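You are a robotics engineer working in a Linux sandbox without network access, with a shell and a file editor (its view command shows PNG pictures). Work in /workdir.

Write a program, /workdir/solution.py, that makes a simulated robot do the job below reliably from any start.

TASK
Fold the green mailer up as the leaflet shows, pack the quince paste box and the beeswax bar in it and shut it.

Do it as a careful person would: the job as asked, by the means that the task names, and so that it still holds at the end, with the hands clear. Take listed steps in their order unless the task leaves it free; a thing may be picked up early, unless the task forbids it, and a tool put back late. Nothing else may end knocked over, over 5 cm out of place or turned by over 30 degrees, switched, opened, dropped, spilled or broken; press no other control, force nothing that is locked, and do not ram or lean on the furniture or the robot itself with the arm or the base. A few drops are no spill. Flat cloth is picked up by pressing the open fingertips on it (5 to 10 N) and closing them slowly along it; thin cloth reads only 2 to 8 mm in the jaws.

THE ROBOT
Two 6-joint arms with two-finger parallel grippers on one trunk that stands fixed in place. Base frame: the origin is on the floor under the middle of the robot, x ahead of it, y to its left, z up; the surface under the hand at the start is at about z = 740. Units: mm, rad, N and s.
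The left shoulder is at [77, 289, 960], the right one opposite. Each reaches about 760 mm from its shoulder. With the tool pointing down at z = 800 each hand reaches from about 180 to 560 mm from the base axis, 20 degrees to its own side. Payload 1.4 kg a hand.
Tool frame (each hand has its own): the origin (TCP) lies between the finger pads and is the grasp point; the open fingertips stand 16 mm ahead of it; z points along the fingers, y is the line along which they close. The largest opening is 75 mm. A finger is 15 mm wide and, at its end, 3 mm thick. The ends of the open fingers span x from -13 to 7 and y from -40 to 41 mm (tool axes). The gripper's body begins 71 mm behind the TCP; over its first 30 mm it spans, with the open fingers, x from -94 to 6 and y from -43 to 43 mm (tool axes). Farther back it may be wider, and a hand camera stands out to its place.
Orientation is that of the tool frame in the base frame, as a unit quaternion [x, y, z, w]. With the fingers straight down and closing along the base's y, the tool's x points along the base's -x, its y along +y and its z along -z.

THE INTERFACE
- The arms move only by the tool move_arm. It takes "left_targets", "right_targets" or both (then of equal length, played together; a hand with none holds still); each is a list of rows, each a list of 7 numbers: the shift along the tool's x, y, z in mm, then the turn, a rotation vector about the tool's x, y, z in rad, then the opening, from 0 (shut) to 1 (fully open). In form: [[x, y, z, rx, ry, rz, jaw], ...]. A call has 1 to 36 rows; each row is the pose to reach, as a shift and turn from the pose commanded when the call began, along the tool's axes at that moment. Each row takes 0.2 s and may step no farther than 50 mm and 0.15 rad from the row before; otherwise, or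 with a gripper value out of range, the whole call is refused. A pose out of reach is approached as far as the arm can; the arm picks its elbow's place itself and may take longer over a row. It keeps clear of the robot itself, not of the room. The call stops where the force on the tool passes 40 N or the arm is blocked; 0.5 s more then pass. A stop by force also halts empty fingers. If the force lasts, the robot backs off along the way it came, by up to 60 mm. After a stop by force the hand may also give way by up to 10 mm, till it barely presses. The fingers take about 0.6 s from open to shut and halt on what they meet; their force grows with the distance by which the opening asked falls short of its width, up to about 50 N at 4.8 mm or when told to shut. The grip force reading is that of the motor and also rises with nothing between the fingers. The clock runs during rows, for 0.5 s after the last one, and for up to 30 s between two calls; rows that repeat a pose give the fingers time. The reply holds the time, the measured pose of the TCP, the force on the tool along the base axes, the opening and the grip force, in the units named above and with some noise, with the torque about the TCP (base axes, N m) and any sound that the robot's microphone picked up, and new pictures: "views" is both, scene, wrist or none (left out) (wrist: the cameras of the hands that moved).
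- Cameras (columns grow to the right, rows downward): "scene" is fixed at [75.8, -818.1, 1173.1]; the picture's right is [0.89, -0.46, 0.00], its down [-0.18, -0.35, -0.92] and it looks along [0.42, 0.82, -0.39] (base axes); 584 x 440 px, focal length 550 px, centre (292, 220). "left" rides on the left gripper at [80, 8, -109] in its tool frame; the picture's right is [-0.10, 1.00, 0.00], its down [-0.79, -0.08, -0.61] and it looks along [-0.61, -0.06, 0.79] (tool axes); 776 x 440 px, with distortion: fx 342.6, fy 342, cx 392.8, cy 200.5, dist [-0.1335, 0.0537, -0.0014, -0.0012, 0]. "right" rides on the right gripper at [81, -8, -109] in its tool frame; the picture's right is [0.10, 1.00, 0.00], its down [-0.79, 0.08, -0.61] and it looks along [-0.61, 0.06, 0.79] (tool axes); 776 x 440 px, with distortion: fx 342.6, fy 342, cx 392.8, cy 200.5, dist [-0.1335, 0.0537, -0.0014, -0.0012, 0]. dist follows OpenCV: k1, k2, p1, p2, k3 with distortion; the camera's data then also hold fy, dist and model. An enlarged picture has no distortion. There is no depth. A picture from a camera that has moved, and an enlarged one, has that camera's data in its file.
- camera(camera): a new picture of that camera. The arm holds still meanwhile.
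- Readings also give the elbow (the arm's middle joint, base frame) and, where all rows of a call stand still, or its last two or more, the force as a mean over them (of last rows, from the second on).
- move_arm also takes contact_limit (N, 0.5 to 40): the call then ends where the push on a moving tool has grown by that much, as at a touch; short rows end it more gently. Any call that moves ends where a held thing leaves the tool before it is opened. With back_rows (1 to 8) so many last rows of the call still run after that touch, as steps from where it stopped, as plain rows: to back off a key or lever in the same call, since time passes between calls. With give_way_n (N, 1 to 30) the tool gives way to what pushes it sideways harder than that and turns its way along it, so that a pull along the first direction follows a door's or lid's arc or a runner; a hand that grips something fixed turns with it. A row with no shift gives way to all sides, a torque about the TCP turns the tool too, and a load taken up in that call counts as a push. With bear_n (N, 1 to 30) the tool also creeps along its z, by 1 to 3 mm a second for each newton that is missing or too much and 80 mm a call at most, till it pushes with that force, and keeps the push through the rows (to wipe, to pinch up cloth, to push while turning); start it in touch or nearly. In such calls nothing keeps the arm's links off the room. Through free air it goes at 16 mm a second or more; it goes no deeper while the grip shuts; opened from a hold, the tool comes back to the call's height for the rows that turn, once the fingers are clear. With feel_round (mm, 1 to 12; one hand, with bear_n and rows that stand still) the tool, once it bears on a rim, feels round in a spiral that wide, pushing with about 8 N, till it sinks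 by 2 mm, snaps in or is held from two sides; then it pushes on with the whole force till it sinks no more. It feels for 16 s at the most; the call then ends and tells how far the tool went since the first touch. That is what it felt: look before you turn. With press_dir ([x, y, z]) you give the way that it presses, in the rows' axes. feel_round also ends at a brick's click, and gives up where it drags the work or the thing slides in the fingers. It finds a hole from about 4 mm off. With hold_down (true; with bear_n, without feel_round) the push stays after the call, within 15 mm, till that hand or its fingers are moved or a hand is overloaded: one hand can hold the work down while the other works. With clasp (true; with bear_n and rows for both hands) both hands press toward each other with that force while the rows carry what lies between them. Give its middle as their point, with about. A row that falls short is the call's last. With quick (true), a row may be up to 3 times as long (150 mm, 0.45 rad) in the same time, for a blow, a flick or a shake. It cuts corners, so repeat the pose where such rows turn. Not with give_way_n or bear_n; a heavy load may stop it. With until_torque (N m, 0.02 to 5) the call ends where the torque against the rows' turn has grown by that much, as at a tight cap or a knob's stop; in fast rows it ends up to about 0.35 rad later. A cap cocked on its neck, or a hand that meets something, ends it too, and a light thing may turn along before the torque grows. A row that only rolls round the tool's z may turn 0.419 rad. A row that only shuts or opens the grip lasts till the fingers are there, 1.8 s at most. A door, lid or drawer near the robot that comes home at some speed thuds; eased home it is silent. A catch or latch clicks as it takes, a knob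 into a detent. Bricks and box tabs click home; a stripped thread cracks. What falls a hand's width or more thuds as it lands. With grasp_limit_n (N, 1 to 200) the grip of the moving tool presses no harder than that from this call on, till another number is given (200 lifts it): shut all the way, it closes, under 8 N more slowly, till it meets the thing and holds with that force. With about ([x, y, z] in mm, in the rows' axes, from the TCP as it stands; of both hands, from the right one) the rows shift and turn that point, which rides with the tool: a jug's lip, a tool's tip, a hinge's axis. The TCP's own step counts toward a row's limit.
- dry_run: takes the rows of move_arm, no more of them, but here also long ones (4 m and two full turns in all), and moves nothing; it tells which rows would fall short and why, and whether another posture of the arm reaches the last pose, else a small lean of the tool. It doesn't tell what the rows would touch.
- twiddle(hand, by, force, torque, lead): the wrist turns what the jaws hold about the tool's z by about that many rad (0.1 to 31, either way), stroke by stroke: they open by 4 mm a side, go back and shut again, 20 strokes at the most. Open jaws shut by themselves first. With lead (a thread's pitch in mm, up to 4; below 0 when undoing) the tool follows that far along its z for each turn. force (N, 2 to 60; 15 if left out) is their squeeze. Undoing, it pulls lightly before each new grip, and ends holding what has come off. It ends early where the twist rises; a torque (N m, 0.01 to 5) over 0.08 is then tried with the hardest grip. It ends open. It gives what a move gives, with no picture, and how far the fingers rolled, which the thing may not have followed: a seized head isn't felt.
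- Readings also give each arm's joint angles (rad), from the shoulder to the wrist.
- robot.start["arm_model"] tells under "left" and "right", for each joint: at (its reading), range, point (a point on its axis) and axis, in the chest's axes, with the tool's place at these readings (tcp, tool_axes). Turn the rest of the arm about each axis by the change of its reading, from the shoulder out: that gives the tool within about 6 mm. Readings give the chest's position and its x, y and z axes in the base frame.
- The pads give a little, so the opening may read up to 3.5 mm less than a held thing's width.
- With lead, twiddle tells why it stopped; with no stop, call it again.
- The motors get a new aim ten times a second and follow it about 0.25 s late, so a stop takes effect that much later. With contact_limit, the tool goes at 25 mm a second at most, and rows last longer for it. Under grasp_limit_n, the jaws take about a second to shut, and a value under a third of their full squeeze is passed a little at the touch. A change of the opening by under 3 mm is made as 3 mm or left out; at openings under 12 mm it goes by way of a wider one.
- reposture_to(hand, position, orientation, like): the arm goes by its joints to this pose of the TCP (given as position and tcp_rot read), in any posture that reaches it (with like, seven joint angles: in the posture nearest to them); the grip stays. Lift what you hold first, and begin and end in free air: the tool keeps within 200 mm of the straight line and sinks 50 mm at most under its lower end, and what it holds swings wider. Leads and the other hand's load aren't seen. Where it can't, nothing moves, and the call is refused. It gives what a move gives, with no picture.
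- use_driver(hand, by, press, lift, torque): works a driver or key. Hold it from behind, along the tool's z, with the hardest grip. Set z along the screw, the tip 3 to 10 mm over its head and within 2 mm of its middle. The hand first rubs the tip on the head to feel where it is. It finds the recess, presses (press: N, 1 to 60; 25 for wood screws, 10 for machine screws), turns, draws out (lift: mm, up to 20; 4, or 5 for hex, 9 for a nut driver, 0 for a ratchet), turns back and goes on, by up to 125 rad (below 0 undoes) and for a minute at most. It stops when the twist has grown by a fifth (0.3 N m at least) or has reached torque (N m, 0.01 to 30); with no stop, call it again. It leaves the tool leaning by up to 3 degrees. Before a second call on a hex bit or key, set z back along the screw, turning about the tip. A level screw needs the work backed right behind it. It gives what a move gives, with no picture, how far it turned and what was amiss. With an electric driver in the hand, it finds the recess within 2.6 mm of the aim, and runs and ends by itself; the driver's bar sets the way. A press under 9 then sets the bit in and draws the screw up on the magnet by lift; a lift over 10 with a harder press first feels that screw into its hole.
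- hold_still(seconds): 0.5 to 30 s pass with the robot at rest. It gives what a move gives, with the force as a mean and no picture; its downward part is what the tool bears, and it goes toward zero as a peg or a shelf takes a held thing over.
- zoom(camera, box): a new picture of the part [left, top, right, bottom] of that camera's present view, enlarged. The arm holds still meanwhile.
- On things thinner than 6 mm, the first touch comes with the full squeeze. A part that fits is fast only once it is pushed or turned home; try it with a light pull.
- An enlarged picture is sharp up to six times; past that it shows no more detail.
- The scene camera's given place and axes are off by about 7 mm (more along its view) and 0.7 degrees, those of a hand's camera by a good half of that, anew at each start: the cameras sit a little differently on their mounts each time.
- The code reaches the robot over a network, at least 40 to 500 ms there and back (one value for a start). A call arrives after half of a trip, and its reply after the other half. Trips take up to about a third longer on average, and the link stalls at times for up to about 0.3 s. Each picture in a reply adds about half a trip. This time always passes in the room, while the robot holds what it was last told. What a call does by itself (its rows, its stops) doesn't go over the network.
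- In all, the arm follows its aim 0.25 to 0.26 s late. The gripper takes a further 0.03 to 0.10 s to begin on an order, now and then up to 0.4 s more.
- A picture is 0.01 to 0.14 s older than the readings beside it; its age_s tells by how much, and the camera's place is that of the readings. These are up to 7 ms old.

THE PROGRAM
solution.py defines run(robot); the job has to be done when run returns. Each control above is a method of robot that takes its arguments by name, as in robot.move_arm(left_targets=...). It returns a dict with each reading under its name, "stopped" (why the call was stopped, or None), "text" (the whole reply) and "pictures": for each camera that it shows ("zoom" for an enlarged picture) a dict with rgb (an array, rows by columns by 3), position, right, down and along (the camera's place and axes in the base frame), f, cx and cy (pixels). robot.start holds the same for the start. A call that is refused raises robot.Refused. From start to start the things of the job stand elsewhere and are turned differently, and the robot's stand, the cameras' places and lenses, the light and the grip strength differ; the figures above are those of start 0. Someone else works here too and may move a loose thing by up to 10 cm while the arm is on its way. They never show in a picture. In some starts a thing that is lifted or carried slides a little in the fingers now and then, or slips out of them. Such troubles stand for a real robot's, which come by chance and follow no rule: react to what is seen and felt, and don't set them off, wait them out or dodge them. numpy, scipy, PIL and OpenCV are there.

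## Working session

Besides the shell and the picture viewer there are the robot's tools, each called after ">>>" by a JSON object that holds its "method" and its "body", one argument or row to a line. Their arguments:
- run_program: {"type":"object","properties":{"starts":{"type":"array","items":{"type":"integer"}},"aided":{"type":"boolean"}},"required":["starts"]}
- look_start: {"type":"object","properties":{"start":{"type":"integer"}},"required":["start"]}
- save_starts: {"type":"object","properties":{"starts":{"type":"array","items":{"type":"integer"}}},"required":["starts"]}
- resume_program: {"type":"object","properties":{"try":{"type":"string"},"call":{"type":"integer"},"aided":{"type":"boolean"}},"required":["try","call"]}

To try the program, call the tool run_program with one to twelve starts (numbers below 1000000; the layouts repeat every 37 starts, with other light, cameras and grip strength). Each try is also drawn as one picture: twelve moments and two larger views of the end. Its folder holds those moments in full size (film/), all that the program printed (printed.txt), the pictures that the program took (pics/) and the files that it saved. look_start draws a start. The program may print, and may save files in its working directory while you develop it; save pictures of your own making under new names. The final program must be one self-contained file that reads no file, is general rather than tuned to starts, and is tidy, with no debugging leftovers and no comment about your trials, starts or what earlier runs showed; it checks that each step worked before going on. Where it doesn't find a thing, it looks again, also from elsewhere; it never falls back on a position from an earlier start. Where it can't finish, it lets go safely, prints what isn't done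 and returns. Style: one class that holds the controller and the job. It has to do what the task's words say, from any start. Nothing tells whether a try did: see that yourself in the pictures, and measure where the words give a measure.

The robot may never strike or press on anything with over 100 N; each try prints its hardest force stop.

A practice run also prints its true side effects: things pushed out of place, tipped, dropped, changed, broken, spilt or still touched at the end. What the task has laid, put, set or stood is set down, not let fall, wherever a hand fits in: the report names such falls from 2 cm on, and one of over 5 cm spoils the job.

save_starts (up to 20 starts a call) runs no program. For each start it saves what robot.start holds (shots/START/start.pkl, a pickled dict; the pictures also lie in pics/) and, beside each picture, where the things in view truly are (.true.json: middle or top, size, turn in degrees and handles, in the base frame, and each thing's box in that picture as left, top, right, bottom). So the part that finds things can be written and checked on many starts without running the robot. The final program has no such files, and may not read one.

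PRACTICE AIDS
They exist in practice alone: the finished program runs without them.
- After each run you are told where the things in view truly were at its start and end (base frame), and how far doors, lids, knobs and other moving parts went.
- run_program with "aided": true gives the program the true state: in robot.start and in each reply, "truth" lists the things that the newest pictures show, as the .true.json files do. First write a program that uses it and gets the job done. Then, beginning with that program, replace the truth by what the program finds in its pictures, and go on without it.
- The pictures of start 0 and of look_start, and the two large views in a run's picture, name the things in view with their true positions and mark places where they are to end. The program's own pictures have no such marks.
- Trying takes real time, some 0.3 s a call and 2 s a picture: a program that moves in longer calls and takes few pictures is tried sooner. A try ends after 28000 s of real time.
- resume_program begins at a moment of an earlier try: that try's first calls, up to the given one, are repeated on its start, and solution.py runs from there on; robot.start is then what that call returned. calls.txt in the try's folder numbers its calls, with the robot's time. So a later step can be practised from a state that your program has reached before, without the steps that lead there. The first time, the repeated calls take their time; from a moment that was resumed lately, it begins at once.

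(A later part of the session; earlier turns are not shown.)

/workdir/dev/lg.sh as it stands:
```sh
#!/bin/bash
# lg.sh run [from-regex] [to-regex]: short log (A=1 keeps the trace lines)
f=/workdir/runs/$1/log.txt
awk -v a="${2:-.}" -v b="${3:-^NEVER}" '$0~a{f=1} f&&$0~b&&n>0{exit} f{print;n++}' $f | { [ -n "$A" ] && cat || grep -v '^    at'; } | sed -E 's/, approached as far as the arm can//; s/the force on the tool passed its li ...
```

>>> {"method": "run_program", "body": {
  "starts": [9,12],
  "aided": true
}}

```text
start 9: the program ran to its end; ended at 823 s after 581 calls; force stops 3, the hardest at 40 N; side effects: none; picture: runs/069_start9/film.png
truly, at the start (base frame, mm): green mailer middle [497.0, -8.0, 741.0], turned 131.0 degrees; quince paste box middle [462.0, 294.0, 749.0], turned -64.0 degrees; green mailer inside top [494.0, -10.0, 743.0], turned 131.0 degrees; beeswax bar middle [449.0, -372.0, 749.0], turned 138.0 degrees; green mailer tuck flap middle [294.0, -182.0, 741.0], turned to -0.0 degrees (shut 90.0, open 0.0); green mailer lid middle [359.0, -126.0, 741.0], turned to -0.0 degrees (shut 90.0, open 0.0); green mailer right lid wing middle [286.0, -42.0, 741.0], turned to 0.0 degrees (shut 90.0, open 0.0); green mailer right inner wall middle [365.0, 146.0, 741.0], turned to 0.0 degrees (shut 90.0, open 0.0); green mailer right wall top middle [388.0, 119.0, 741.0], turned to 0.0 degrees (shut 90.0, open 0.0); green mailer right back ear middle [349.0, 26.0, 741.0], turned to 0.0 degrees (shut 90.0, open 0.0); green mailer right outer wall middle [412.0, 92.0, 741.0], turned to -0.0 degrees (shut 90.0, open 0.0); green mailer back wall middle [427.0, -67.0, 741.0], turned to -0.0 degrees (shut 90.0, open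 0.0); green mailer left lid wing middle [431.0, -211.0, 741.0], turned to 0.0 degrees (shut 90.0, open 0.0); green mailer right front ear middle [486.0, 143.0, 741.0], turned to -0.0 degrees (shut 90.0, open 0.0); green mailer left back ear middle [507.0, -159.0, 741.0], turned to 0.0 degrees (shut 90.0, open 0.0); green mailer front wall middle [566.0, 52.0, 741.0], turned to 0.0 degrees (shut 90.0, open 0.0)
truly, at the end (base frame, mm): green mailer middle [431.0, -8.0, 741.0], turned -90.0 degrees; green mailer right wall top middle [431.0, -103.0, 806.0], turned to 93.6 degrees (shut 90.0, open 0.0); green mailer right outer wall middle [431.0, -107.0, 774.0], turned to 89.6 degrees (shut 90.0, open 0.0); green mailer right inner wall middle [431.0, -100.0, 774.0], turned to 85.7 degrees (shut 90.0, open 0.0); green mailer right lid wing middle [432.0, -93.0, 780.0], turned to 95.4 degrees (shut 90.0, open 0.0); green mailer left wall top middle [430.0, 87.0, 806.0], turned to 92.6 degrees (shut 90.0, open 0.0); green mailer left outer wall middle [430.0, 90.0, 774.0], turned to 89.6 degrees (shut 90.0, open 0.0); green mailer left inner wall middle [430.0, 83.0, 774.0], turned to 86.8 degrees (shut 90.0, open 0.0); green mailer left lid wing middle [432.0, 77.0, 780.0], turned to 94.5 degrees (shut 90.0, open 0.0); green mailer front wall middle [371.0, -8.0, 774.0], turned to 89.4 degrees (shut 90.0, open 0.0); green mailer tuck flap middle [374.0, -8.0, 773.0], turned to 88.1 degrees (shut 90.0, open 0.0); green mailer lid middle [431.0, -8.0, 804.0], turned to 91.5 degrees (shut 90.0, open 0.0); green mailer back wall middle [489.0, -8.0, 774.0], turned to 90.8 degrees (shut 90.0, open 0.0)
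truly, parts that move: green mailer tuck flap turns from 90 (shut) to 0 (open) degrees: -0 at the start, -0 to 116 on the way, 88.1 at the end; green mailer lid turns from 90 (shut) to 0 (open) degrees: -0 at the start, -28.7 to 91.5 on the way, 91.5 at the end; green mailer right lid wing turns from 90 (shut) to 0 (open) degrees: 0 at the start, -1.5 to 172 on the way, 95.4 at the end; green mailer right inner wall turns from 90 (shut) to 0 (open) degrees: 0 at the start, -0.1 to 107.3 on the way, 85.7 at the end; green mailer right wall top turns from 90 (shut) to 0 (open) degrees: 0 at the start, -0.1 to 99.3 on the way, 93.6 at the end; green mailer right back ear turns from 90 (shut) to 0 (open) degrees: 0 at the start, -28.6 to 157.8 on the way, 89.5 at the end; green mailer right outer wall turns from 90 (shut) to 0 (open) degrees: -0 at the start, -1.2 to 90.5 on the way, 89.6 at the end; green mailer back wall turns from 90 (shut) to 0 (open) degrees: -0 at the start, -0 to 148.3 on the way, 90.8 at the end

start 12: the program ran to its end; ended at 1153 s after 648 calls; force stops 2, the hardest at 40 N; side effects: none; picture: runs/069_start12/film.png
truly, at the start (base frame, mm): green mailer middle [436.0, 91.0, 741.0], turned -81.0 degrees; quince paste box middle [579.0, 464.0, 749.0], turned 54.0 degrees; green mailer inside top [440.0, 92.0, 743.0], turned -81.0 degrees; beeswax bar middle [519.0, -208.0, 749.0], turned -176.0 degrees; green mailer left inner wall middle [404.0, 291.0, 741.0], turned to 0.0 degrees (shut 90.0, open 0.0); green mailer left wall top middle [410.0, 256.0, 741.0], turned to 0.0 degrees (shut 90.0, open 0.0); green mailer right inner wall middle [468.0, -108.0, 741.0], turned to 0.0 degrees (shut 90.0,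 open 0.0); green mailer left outer wall middle [416.0, 220.0, 741.0], turned to -0.0 degrees (shut 90.0, open 0.0); green mailer left front ear middle [328.0, 197.0, 741.0], turned to -0.0 degrees (shut 90.0, open 0.0)
truly, at the end (base frame, mm): green mailer middle [427.0, -18.0, 741.0], turned -89.0 degrees; green mailer right wall top middle [428.0, -113.0, 806.0], turned to 93.8 degrees (shut 90.0, open 0.0); green mailer right outer wall middle [428.0, -117.0, 774.0], turned to 89.6 degrees (shut 90.0, open 0.0); green mailer left wall top middle [425.0, 77.0, 806.0], turned to 92.0 degrees (shut 90.0, open 0.0); green mailer right inner wall middle [428.0, -110.0, 774.0], turned to 85.6 degrees (shut 90.0, open 0.0); green mailer right lid wing middle [429.0, -102.0, 780.0], turned to 97.3 degrees (shut 90.0, open 0.0); green mailer left outer wall middle [425.0, 80.0, 774.0], turned to 89.6 degrees (shut 90.0, open 0.0); green mailer left inner wall middle [425.0, 73.0, 774.0], turned to 87.4 degrees (shut 90.0, open 0.0); green mailer left lid wing middle [426.0, 66.0, 780.0], turned to 95.8 degrees (shut 90.0, open 0.0); green mailer front wall middle [367.0, -19.0, 774.0], turned to 89.5 degrees (shut 90.0, open 0.0); green mailer tuck flap middle [370.0, -19.0, 773.0], turned to 88.1 degrees (shut 90.0, open 0.0); green mailer lid middle [427.0, -18.0, 804.0], turned to 91.5 degrees (shut 90.0, open 0.0); green mailer back wall middle [485.0, -17.0, 774.0], turned to 90.8 degrees (shut 90.0, open 0.0)
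truly, parts that move: green mailer left inner wall turns from 90 (shut) to 0 (open) degrees: 0 at the start, -0.2 to 111.3 on the way, 87.4 at the end; green mailer left wall top turns from 90 (shut) to 0 (open) degrees: 0 at the start, -0.3 to 99.3 on the way, 92 at the end; green mailer right inner wall turns from 90 (shut) to 0 (open) degrees: 0 at the start, -0.1 to 101 on the way, 85.6 at the end; green mailer left outer wall turns from 90 (shut) to 0 (open) degrees: -0 at the start, -0 to 90.5 on the way, 89.6 at the end; green mailer left front ear turns from 90 (shut) to 0 (open) degrees: -0 at the start, -33.4 to 157.7 on the way, 89.5 at the end; green mailer front wall turns from 90 (shut) to 0 (open) degrees: 0 at the start, 0 to 149.6 on the way, 89.5 at the end; green mailer right front ear turns from 90 (shut) to 0 (open) degrees: -0 at the start, -33.4 to 157.4 on the way, 89.5 at the end; green mailer right wall top turns from 90 (shut) to 0 (open) degrees: 0 at the start, 0 to 99.4 on the way, 93.8 at the end
```

```bash
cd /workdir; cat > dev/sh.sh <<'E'
#!/bin/bash
# sh.sh run: very short log: marks on one line, and only unusual lines
awk '/^====/{m=$0; sub(/^==== /,"",m); sub(/ (left right|right left)/,"",m); sub(/ +call /,"@",m); sub(/ t [0-9.]+ [0-9:]+$/,"",m); printf "%s; ", m; next}
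/!!|BAD|Stopped|folded,|calib|contains|took|#[0-9]+ (traced|end|tuck_in)/{ if ($0 ~ /click, click/) {printf "CLICK; "; next}; if ($0 ~ /calib/) $0=substr($0,1,20); printf "\n%s\n", substr($0,1,190)}' /workdir/runs/$1/log.txt | grep -v '^$' | sed -E 's/, approached as far as the arm can//; s/the force on the tool passed its limit at/FORCE/; s/\(the readings are from.*//; s/ tilt 0//; s/, /,/g'
E
chmod +x dev/sh.sh; dev/sh.sh 069_start9; echo; echo ------; dev/sh.sh 069_start12; grep -h '====' runs/069_start9/log.txt | sed -n '1p;$p';  grep -h '====' runs/069_start12/log.txt | sed -n '1p;$p'
```

```text
prepare@0; 
calib [0.67,0.73] {
park quince paste box@16; 
  took quince paste box left [467.4 290.6 740. ] truth [467.8 290.9 -65. ] 47.7
park beeswax bar@26; 
  took beeswax bar right [ 449.2 -374.1  740. ] truth [ 444.4 -372.8  137. ] 41.8
lay_out@36; drag@40; 
  !! 46 64.0 ['left hand out of reach: row 7 (row 7: joint 4 at its end (1 is at the shoulder); short by 10.0 mm and 0.035 rad)']
drag@49; fold_front@58; 
  #90 traced off [1,-4,0] Rfe=-30 front=148 Lfe=-30
fold_back@93; 
  !! 119 161.9 ['the left forearm leant on something,up to 6 N']
  !! 120 162.7 ['the left forearm leant on something,up to 6 N']
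  #123 traced off [1,-4,1] lid=-22 Rbe=-14 back=144 Lbe=-14
face_robot@130; swing_home@130; fold_ears@149; steady 1 24@149; fold_ear 1 1@158; fold_ear 1 -1@168; steady -1 24@181; fold_ear -1 1@190; fold_ear -1 -1@200; fold_sides@212; stand_up -1 -1@212; stand_up -1 1@219; fold_side -1@228; raise_side -1@228; 
  !! 233 340.3 ['stopped in row 19 (right hand): FORCE 40 N 
  !! 244 356.1 ['stopped in row 2 (right hand): FORCE 40 N 
crease_rim -1@256; roll_side -1@275; 
  #285 traced off [-1,-3,0] back=86 Lo=89 Lr=96 Li=61
CLICK; steady 1 26@299; fold_side 1@308; raise_side 1@308; 
  !! 314 456.1 ['stopped in row 3 (left hand): FORCE 40 N 
crease_rim 1@333; roll_side 1@352; 
  #362 traced off [0,-1,-1] Ri=60 Rr=98 Ro=89 Rfe=90
CLICK; pack_goods@376; swing_home@380; pack quince paste box -30@399; 
  took quince paste box left [490.  458.9 740. ] truth [492.7 460.5  -1. ] 47.7
  contains True [-31.5   1.   12. ] 0 1.0
pack beeswax bar 30@419; 
  took beeswax bar right [ 486.9 -459.4  740. ] truth [ 483.  -458.5 -181. ] 41.6
  contains True [30.8  4.6 12. ] 0 -179.0
crease_tuck@439; bend_tuck@452; fold_wings@469; fold_wing -1 19@480; 
  #490 traced off [2,-6,-1] tuck=52 lid=-12 Lw=139 Lfe=90
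  #497 traced off [1,-4,-1] lid=-5 Lw=96
fold_wing 1 19@515; 
  #525 traced off [1,3,1] lid=-12 Rw=138
  #532 traced off [0,1,1] lid=-5 Rw=96
shut@539; tuck_in 0@539; 
  !! 547 768.6 ['left hand out of reach: row 16 (row 16: joint 4 at its end (1 is at the shoulder); short by 21.0 mm and 0.14 rad)']
  #552 traced off [1,-4,1] tuck=68 lid=42
  #557 traced off [1,-4,1] tuck=105 lid=49
  #559 traced off [1,-4,1] tuck=115 lid=60
  #561 traced off [1,-4,1] lid=65
  #563 traced off [1,-4,1] lid=74 Rw=97
  #565 traced off [1,-4,1] tuck=113 lid=72
  #567 traced off [1,-4,1] tuck=102 lid=74 back=91
  #571 tuck_in off [5,0,1] tuck=92 lid=88 Rw=96
The mailer is folded,packed and shut.
  #581 end off [0,0,0] 

------
prepare@0; 
calib [0.85,0.83] {
park quince paste box@16; 
  took quince paste box left [570.1 469.5 740. ] truth [571.8 473.9  55.1] 47.4
park beeswax bar@26; 
  took beeswax bar right [ 449.4 -203.7  740. ] truth [ 448.7 -203.5 -175.9] 41.4
lay_out@46; drag@50; 
  !! 56 97.9 ['right hand out of reach: row 6 (row 6: joint 4 at its end (1 is at the shoulder); short by 22.0 mm and 0.052 rad)']
drag@59; drag@68; 
  !! 74 128.6 ['right hand out of reach: row 5 (row 5: joint 4 at its end (1 is at the shoulder); short by 15.0 mm and 0.052 rad)']
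fold_front@77; 
  #109 traced off [1,1,0] Lfe=-28 front=147 Rfe=-28
fold_back@112; 
  !! 137 235.3 ['the right forearm leant on something,up to 5 N']
  !! 138 236.5 ['the right forearm leant on something,up to 12 N']
  !! 139 237.6 ['the right forearm leant on something,up to 12 N']
  #142 traced off [-2,3,-1] Lfe=-31 front=149 Rfe=-31 Lbe=-22 back=147 Rbe=-22 lid=-27
face_robot@149; swing_home@149; 
  look11 l+r [0.35,0.37] [418,2,-3] err [-4,0,0] front=89(89) back=93(90) lid=-4(-1) |   ** BAD
  look12 l+r [0.43,0.43] [418,2,-3] err [-4,0,0] front=89(89) back=93(90) lid=-4(-1) |   ** BAD
fold_ears@171; steady 1 24@171; fold_ear 1 1@180; fold_ear 1 -1@190; steady -1 24@203; fold_ear -1 1@212; fold_ear -1 -1@222; fold_sides@234; stand_up -1 -1@234; stand_up -1 1@241; fold_side -1@250; raise_side -1@250; 
  !! 256 463.9 ['stopped in row 2 (right hand): FORCE 40 N 
  !! 266 481.5 ['stopped in row 2 (right hand): FORCE 40 N 
raise_side -1@282; crease_rim -1@297; roll_side -1@316; 
  #326 traced off [-4,2,1] Li=63 Lr=98 Lo=89 back=87
CLICK; steady 1 26@340; fold_side 1@349; raise_side 1@349; crease_rim 1@371; roll_side 1@390; 
  #400 traced off [-2,-3,-1] Ri=63 Rr=98 Ro=89
CLICK; pack_goods@414; swing_home@418; pack quince paste box -30@437; 
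  took quince paste box left [488.  457.2 740. ] truth [492.1 460.4   0.1] 47.7
  contains True [-30.7  11.7  12. ] 0 -1.0
pack beeswax bar 30@457; 
  took beeswax bar right [ 483.6 -463.   740. ] truth [ 488.6 -457.8  180.1] 41.4
  contains True [33.2 10.8 12. ] 0 180.0
crease_tuck@477; bend_tuck@490; 
  !! 504 897.6 ['right hand out of reach: row 2 (row 2: joint 4 at its end (1 is at the shoulder); short by 7.0 mm and 0.07 rad)']
bend_tuck@516; 
  !! 529 939.1 ['right hand out of reach: row 7 (row 7: joint 4 at its end (1 is at the shoulder); short by 6.0 mm and 0.0 rad)']
  !! 530 940.8 ['right hand out of reach: row 3 (row 3: joint 4 at its end (1 is at the shoulder); short by 14.0 mm and 0.14 rad)']
fold_wings@533; fold_wing -1 19@544; 
  #554 traced off [2,-5,-1] back=89 Lw=142 lid=-12
  #561 traced off [0,-3,-1] Lw=97 lid=-5
fold_wing 1 19@579; 
  !! 580 1028.3 ['right hand out of reach: row 8 (row 8: joint 4 at its end (1 is at the shoulder); short by 6.0 mm and 0.052 rad)']
  #589 traced off [-2,-2,2] Lw=96 Rw=135 lid=-10
  #596 traced off [-2,-4,2] Rw=97 lid=-4
shut@603; tuck_in 0@603; 
  #616 traced off [-1,-2,-1] lid=42 tuck=67
  #621 traced off [-1,-2,-1] lid=48 tuck=110
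  #623 traced off [-1,-2,0] lid=56
  #625 traced off [-1,-2,0] lid=63 tuck=115
  #627 traced off [-1,-2,0] lid=73 tuck=114
  #629 traced off [-1,-2,0] back=91 lid=67
  !! 630 1104.9 ['stopped in row 3 (left hand): the held thing left the tool; the commanded pose is now the measured one']
  #634 traced off [0,-3,-1] lid=77 tuck=100
  #638 tuck_in off [1,3,-1] lid=90 tuck=90
The mailer is folded,packed and shut.
  #648 end off [-2,-4,0] 
==== prepare  call 0 t 0.0 00:19:33
==== tuck_in 0 call 539 t 753.3 00:40:13
==== prepare  call 0 t 0.0 00:19:31
==== tuck_in 0 call 603 t 1062.0 00:47:01
```

```bash
cd /workdir; A=1 W=175 dev/lg.sh 069_start12 'crease_tuck' 'fold_wing -1' | head -90; echo; dev/lg.sh 069_start12 . 'fold_ears' | grep -E 'look|====' | cut -c1-150; python3 dev/lk.py 069_start12 11 12
```

```text
==== crease_tuck  call 477 t850
  look32 l+r [0.87] [422,-5,-89] err [-1,-3,0] lid=-4(-2) tuck=6(-1) | 
    at [100,67,176] err [2,0,1] lag [-2,0,-1] F [2,4,0]
    at [55,64,145] err [-3,-1,1] lag [0,1,-2] F [0,1,2]
  crease_tuck r [55,65,144] lag [0,0,-1] F [0,-3,1] open 2.2
    at [58,46,145] err [0,0,1] lag [0,0,-2] F [0,5,0]
    at [60,30,141] err [2,0,2] lag [-2,0,-4] F [0,3,0]
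  crease_tuck r [59,29,139] lag [-1,0,-2] F [1,-4,8] open 2.2
  look33 l [0.83] [419,-10,-89] err [-1,-4,0] lid=21(22) | lid=22
==== bend_tuck  call 490 t872
    at [-16,10,220] err [-1,0,1] lag [1,0,-1] F [3,6,3] holder [54,31,139] [1,-2,6]
    at [-12,1,207] err [4,13,2] lag [-3,-12,-4] F [2,6,2] holder [54,30,138] [2,-3,5]
    at [-11,-7,195] err [5,16,7] lag [-9,-27,-11] F [0,7,5] holder [54,28,137] [3,-4,4]
    at [-8,-11,185] err [8,22,17] lag [-14,-40,-25] F [-2,8,10] holder [54,26,136] [4,-5,2]
    at [-1,-5,177] err [13,30,25] lag [-20,-48,-36] F [-4,5,13] holder [54,26,136] [3,-5,2]
    at [1,-1,173] err [15,29,30] lag [-22,-46,-43] F [-2,4,14] holder [54,26,136] [2,-6,3]
    at [2,1,171] err [15,31,29] lag [-23,-46,-43] F [-2,2,13] holder [54,26,136] [3,-6,2]
    at [58,50,144] err [0,2,0] lag [1,0,-2] F [-2,-4,3]
    at [60,71,143] err [2,2,-1] lag [-1,-1,-1] F [-3,-4,2]
  !! 504 897.6 ['right hand out of reach: row 2 (row 2: joint 4 at its end (1 is at the shoulder); short by 7.0 mm and 0.07 rad)']
  look34 l+r [0.66,0.66] [425,-8,-89] err [3,0,0] lid=-3(-5) tuck=11(12) | back=91 lid=-5 tuck=12
    at [97,67,177] err [0,3,2] lag [0,-3,-2] F [1,3,1]
    at [58,60,146] err [0,-3,2] lag [0,0,-4] F [1,1,1]
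  crease_tuck r [58,60,146] lag [1,-1,-4] F [0,-3,-1] open 2.2
    at [57,44,146] err [-1,-2,3] lag [1,1,-7] F [3,2,6]
    at [57,29,142] err [-1,-1,3] lag [3,2,-11] F [1,0,6]
  crease_tuck r [56,29,141] lag [3,1,-2] F [2,-2,7] open 2.2
  look35 l [0.86] [424,-11,-89] err [1,-4,0] lid=22(24) | lid=24
==== bend_tuck  call 516 t915
    at [-16,10,218] err [-1,0,-1] lag [1,0,1] F [3,6,2] holder [54,31,141] [0,-4,7]
    at [-11,-4,209] err [5,7,3] lag [-3,-6,-3] F [3,7,2] holder [54,30,141] [1,-4,5]
    at [-12,-7,195] err [4,15,7] lag [-7,-19,-9] F [1,7,5] holder [53,28,140] [2,-2,3]
    at [-8,-25,176] err [7,6,8] lag [-14,-23,-17] F [3,6,5] holder [53,27,139] [2,-2,2]
    at [-11,-33,155] err [3,-1,2] lag [-13,-16,-14] F [2,3,4] holder [53,28,139] [1,-2,3]
    at [-14,-34,142] err [0,-7,-1] lag [-11,-8,-11] F [1,1,5] holder [53,28,140] [2,-2,2]
    at [-16,-31,140] err [-2,-4,-3] lag [-10,-5,-9] F [-2,-3,3] holder [53,29,140] [1,-1,4]
    at [57,50,146] err [-1,2,2] lag [5,-1,-4] F [-4,-4,4]
    at [59,72,145] err [1,2,2] lag [5,-4,-6] F [-1,-3,4]
  !! 529 939.1 ['right hand out of reach: row 7 (row 7: joint 4 at its end (1 is at the shoulder); short by 6.0 mm and 0.0 rad)']
  !! 530 940.8 ['right hand out of reach: row 3 (row 3: joint 4 at its end (1 is at the shoulder); short by 14.0 mm and 0.14 rad)']
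  look36 l+r [0.59,0.59] [430,-7,-89] err [3,0,0] lid=-3(-4) tuck=62(55) | lid=-4 tuck=55
==== fold_wings  call 533 t941
  look37 r+l [0.64,0.65] [429,-7,-89] err [2,0,0] lid=-4(-4) | 
    at [66,-61,72] err [-1,0,0] lag [1,0,0] F [0,-4,1]
    at [24,-61,41] err [1,0,0] lag [1,0,0] F [0,-2,1]
  pinch_front r [23,-59,40] lag [1,-2,0] F [0,-2,1] open 2.6
  lean r [18,-58,39] lag [6,-3,-4] F [5,0,11] open 2.6
  look38 l [0.76] [428,-2,-88] err [0,-2,0] lid=-5(-4) | 

==== prepare  call 0 t0
==== park quince paste box call 16 t20
==== park beeswax bar call 26 t44
==== lay_out  call 46 t77
  look01 l+r [0.86] [439,99,-80] err [0,1,0]  | 
==== drag  call 50 t82
  look02 l+r [0.91] [429,31,-35] err [0,1,0]  | 
==== drag  call 59 t99
  look03 l+r [0.92] [422,7,-11] err [0,1,0]  | 
==== drag  call 68 t115
  look04 l+r [0.92] [421,-6,-3] err [-1,0,0]  | 
==== fold_front  call 77 t129
  look05 r+l [0.85] [423,-6,-3] err [1,0,0] front=1(-0) | 
  look06 r [0.85] [423,-7,-3] err [1,0,0] front=6(5) | front=5
  look07 l [0.8] [428,-2,-3] err [5,-2,0] front=145(145) Rfe=-31(-23) Lfe=-35(-23) | Lfe=-23 front=145 Rfe=-23
==== fold_back  call 112 t188
  look08 l [0.79] [422,1,-3] err [-1,0,0] front=148(148) lid=18(16) tuck=-1(1) | Lfe=-28 front=148 Rfe=-28 lid=16
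  look09 l+r [0.91] [420,1,-2] err [-4,0,0] front=152(149) back=95(91) lid=-6(-1) | back=91 lid=-1
  look10 r+l [0.9] [418,2,-3] err [-4,0,0] front=89(89) back=93(90) lid=-4(-1) | Lfe=-16 front=89 Rfe=-16
==== face_robot  call 149 t264
==== swing_home  call 149 t264
  look11 l+r [0.35,0.37] [418,2,-3] err [-4,0,0] front=89(89) back=93(90) lid=-4(-1) |   ** BAD
  look12 l+r [0.43,0.43] [418,2,-3] err [-4,0,0] front=89(89) back=93(90) lid=-4(-1) |   ** BAD
  look13 l+r [0.81] [420,-4,-89] err [-1,-3,0] front=88(89) back=88(87) lid=-3(-1) | back=87
```

View /workdir/pics/m.png

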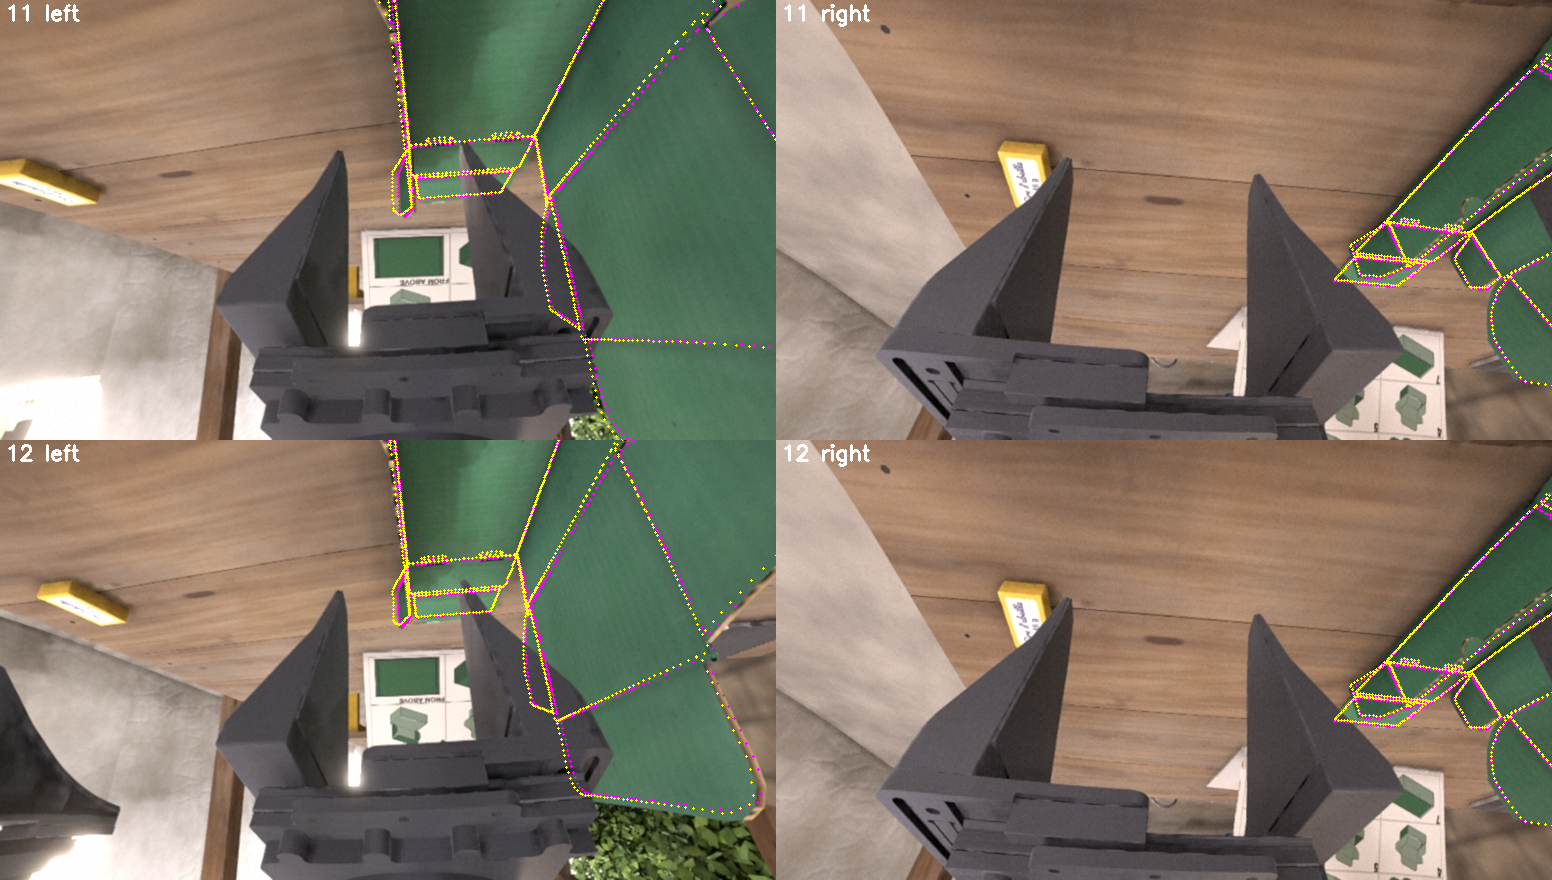

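```bash
cd /workdir; for r in 067_start3 068_start7 069_start9; do A=1 W=175 dev/lg.sh $r 'bend_tuck' 'fold_wings' | head -9; done; A=1 W=175 dev/lg.sh 069_start12 'raise_side -1' 'crease_rim' ; A=1 W=175 dev/lg.sh 069_start9 'raise_side -1' 'crease_rim'
```

```text
==== bend_tuck  call 478 t703
    at [-17,0,212] err [-1,2,-1] lag [1,-2,1] F [2,6,2] holder [54,23,141] [2,-2,8]
    at [-13,-7,203] err [3,15,4] lag [-2,-16,-3] F [1,6,4] holder [54,21,140] [2,-3,6]
    at [-10,-18,190] err [6,14,9] lag [-8,-30,-12] F [0,8,7] holder [54,19,139] [2,-4,2]
    at [-9,-34,168] err [6,6,7] lag [-12,-26,-15] F [1,5,5] holder [54,19,139] [4,-3,2]
    at [-14,-48,143] err [0,-8,-2] lag [-8,-10,-8] F [1,2,3] holder [54,20,139] [2,-1,1]
    at [-16,-40,134] err [-2,-6,-2] lag [-6,-6,-6] F [1,1,5] holder [54,21,139] [1,-2,2]
    at [-17,-37,133] err [-3,-4,-3] lag [-4,-4,-4] F [-2,-4,3] holder [54,22,140] [1,-1,4]
  #487 traced off [3,-1,-1] back=91 lid=24 tuck=110
==== bend_tuck  call 469 t715
    at [-15,7,218] err [1,2,2] lag [-1,-2,-2] F [2,6,2] holder [55,27,143] [2,-3,8]
    at [-13,-3,206] err [3,13,3] lag [-3,-14,-5] F [2,8,4] holder [55,25,143] [2,-3,5]
    at [-11,-11,193] err [5,16,8] lag [-9,-29,-14] F [0,7,6] holder [55,23,141] [3,-4,3]
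    at [-9,-27,176] err [7,9,11] lag [-12,-27,-20] F [1,6,5] holder [55,22,141] [2,-3,4]
    at [-11,-34,154] err [4,2,5] lag [-11,-20,-17] F [1,3,4] holder [55,23,141] [2,-3,4]
    at [-14,-35,141] err [0,-5,1] lag [-9,-11,-14] F [0,-1,5] holder [54,24,142] [2,-2,4]
    at [-16,-34,137] err [-1,-4,-3] lag [-9,-9,-12] F [2,-1,4] holder [54,24,142] [2,-2,4]
  #478 traced off [-1,-3,-2] back=91 tuck=107
==== bend_tuck  call 452 t638
    at [-17,5,215] err [-1,2,0] lag [1,-2,0] F [0,-1,-1] holder [52,26,141] [1,-1,7]
    at [-13,-5,206] err [3,13,4] lag [-1,-13,-4] F [1,7,3] holder [52,24,140] [2,-6,7]
    at [-12,-14,192] err [5,16,8] lag [-6,-27,-13] F [-1,8,6] holder [52,22,138] [4,-8,7]
    at [-9,-32,171] err [7,6,7] lag [-11,-25,-17] F [1,5,4] holder [52,21,138] [2,-7,5]
    at [-15,-45,147] err [0,-8,-1] lag [-7,-11,-10] F [1,3,2] holder [52,24,139] [3,-5,8]
    at [-18,-39,138] err [-3,-9,-1] lag [-5,-5,-10] F [0,-2,6] holder [52,25,139] [-1,-4,6]
    at [-18,-33,133] err [-4,-4,-5] lag [-2,-3,-6] F [-2,-5,3] holder [52,26,140] [-1,-5,5]
    at [57,48,146] err [-1,0,2] lag [5,-2,-4] F [-2,-4,3]
==== raise_side -1 left right call 250 t448
  pry l [-197,-13,6] lag [33,-1,0] F [-12,-1,9] open 60.3
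  !! 256 463.9 ['stopped in row 2 (right hand): FORCE 40 N 
  lean r [52,-8,1] lag [-1,2,-6] F [3,-4,24] open 0.0
  look19 l [0.88] [435,-5,-95] err [0,-1,-1] front=89(90) back=91(90) lid=-2(-3) Lo=-1(0) Li=5(5) | Li=5 back=90 Lw=0
  scoop l [-225,-12,0] lag [15,2,0] F [-19,0,10] open 0.0
  !! 266 481.5 ['stopped in row 2 (right hand): FORCE 40 N 
  lean r [52,-13,2] lag [-1,2,-6] F [6,-6,23] open 0.0
    at [-225,-8,11] err [-25,6,-17] lag [-1,0,-1] F [0,-3,0] holder [52,-13,2] [6,-6,23]
    at [-184,-15,62] err [0,-1,0] lag [-1,1,-1] F [1,-2,0] holder [52,-13,2] [5,-5,23]
    at [-157,-16,89] err [1,-2,2] lag [-2,3,-3] F [1,0,-2] holder [52,-13,2] [7,-5,24]
    at [-126,-13,105] err [-1,1,2] lag [-1,2,-6] F [0,5,-1] holder [52,-13,2] [5,-5,23]
    at [-104,-9,99] err [-2,3,-1] lag [0,-1,-6] F [0,0,2] holder [52,-13,2] [4,-4,23]
    at [-91,-12,92] err [0,0,-1] lag [1,-1,-6] F [1,0,2] holder [52,-13,2] [5,-5,23]
    at [-84,-12,83] err [2,0,-1] lag [-1,-1,-5] F [0,0,2] holder [52,-13,2] [5,-5,24]
    at [-85,-13,75] err [0,-1,-1] lag [-1,0,-5] F [1,-2,3] holder [52,-13,2] [5,-5,23]
  raise_side l [-85,-11,63] lag [-1,-1,-2] F [0,-2,2] open 0.0
  #278 raise_side off [-3,6,0] Li=8 Lr=2 lid=-1
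  leave_ridge l [-84,-9,61] lag [-2,-3,-1] F [0,-1,5] open 0.0
  look20 l [0.71] [436,-11,-95] err [-2,-1,-1] front=89(90) back=91(89) lid=-3(-1) Lo=-3(0) Li=15(8) | 
==== raise_side -1 left right call 282 t505
  scoop l [-222,-13,0] lag [12,-1,0] F [-13,3,6] open 0.0
    at [-194,-14,32] err [6,0,3] lag [8,-2,3] F [-4,3,-1] holder [45,-14,1] [5,-3,24]
    at [-181,-13,60] err [4,2,-1] lag [5,-4,5] F [-3,4,-1] holder [45,-14,1] [6,-3,25]
    at [-156,-17,92] err [2,-3,5] lag [3,-1,0] F [-3,4,-1] holder [45,-14,1] [5,-4,25]
    at [-125,-15,103] err [1,-1,1] lag [2,-1,0] F [-2,3,0] holder [45,-14,1] [5,-3,24]
    at [-103,-10,99] err [0,2,-1] lag [3,-2,0] F [-1,4,0] holder [45,-14,1] [5,-3,24]
    at [-90,-12,95] err [1,0,2] lag [2,-3,-2] F [-2,0,2] holder [45,-14,1] [5,-3,24]
    at [-84,-12,91] err [1,0,7] lag [1,-3,-9] F [-4,2,5] holder [45,-14,1] [5,-2,24]
    at [-84,-13,82] err [2,-1,6] lag [-1,-2,-16] F [-1,1,9] holder [45,-14,1] [5,-4,24]
  raise_side l [-84,-13,82] lag [-1,-2,-2] F [-1,1,7] open 0.0
  #297 raise_side off [-2,-1,-1] Li=21 Lr=36 Lo=90 Lfe=90
==== raise_side -1 left right call 228 t327
  pry l [-197,-13,8] lag [33,-1,0] F [-11,-1,8] open 61.2
  !! 233 340.3 ['stopped in row 19 (right hand): FORCE 40 N 
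  lean r [54,-11,1] lag [-1,2,-6] F [5,-6,25] open 0.0
  look17 l [0.88] [443,-6,-96] err [1,0,0] front=89(89) back=88(88) lid=-1(-2) Lo=0(0) Li=4(5) | lid=-2 Li=5
  scoop l [-226,-11,0] lag [16,1,0] F [-16,-6,12] open 0.0
  !! 244 356.1 ['stopped in row 2 (right hand): FORCE 40 N 
  lean r [57,-14,1] lag [-1,2,-6] F [6,-6,24] open 0.0
    at [-221,-3,16] err [-21,11,-12] lag [0,0,0] F [-2,0,1] holder [57,-14,1] [6,-6,24]
    at [-184,-12,61] err [0,2,-1] lag [0,-3,1] F [-3,5,-2] holder [57,-14,1] [5,-5,24]
    at [-156,-16,91] err [2,-2,3] lag [-2,-1,-3] F [-1,0,-1] holder [57,-14,1] [5,-5,24]
    at [-125,-16,105] err [0,-2,3] lag [-3,1,-6] F [-1,2,-1] holder [57,-14,1] [6,-6,25]
    at [-104,-9,102] err [-1,3,2] lag [-2,-2,-8] F [-2,1,0] holder [57,-14,1] [6,-7,24]
    at [-89,-11,94] err [1,1,1] lag [-3,-2,-10] F [-1,0,2] holder [57,-14,1] [6,-6,24]
    at [-84,-13,86] err [1,-1,2] lag [-5,-2,-13] F [-4,0,4] holder [57,-14,1] [6,-5,24]
    at [-84,-13,83] err [1,-1,7] lag [-6,-1,-21] F [-3,-2,8] holder [57,-14,1] [5,-6,24]
  raise_side l [-84,-13,82] lag [-6,-1,-2] F [-4,-2,8] open 0.0
  #256 raise_side off [-2,9,1] Lbe=90 Lo=90 Lr=13 Li=16 Lfe=90
```

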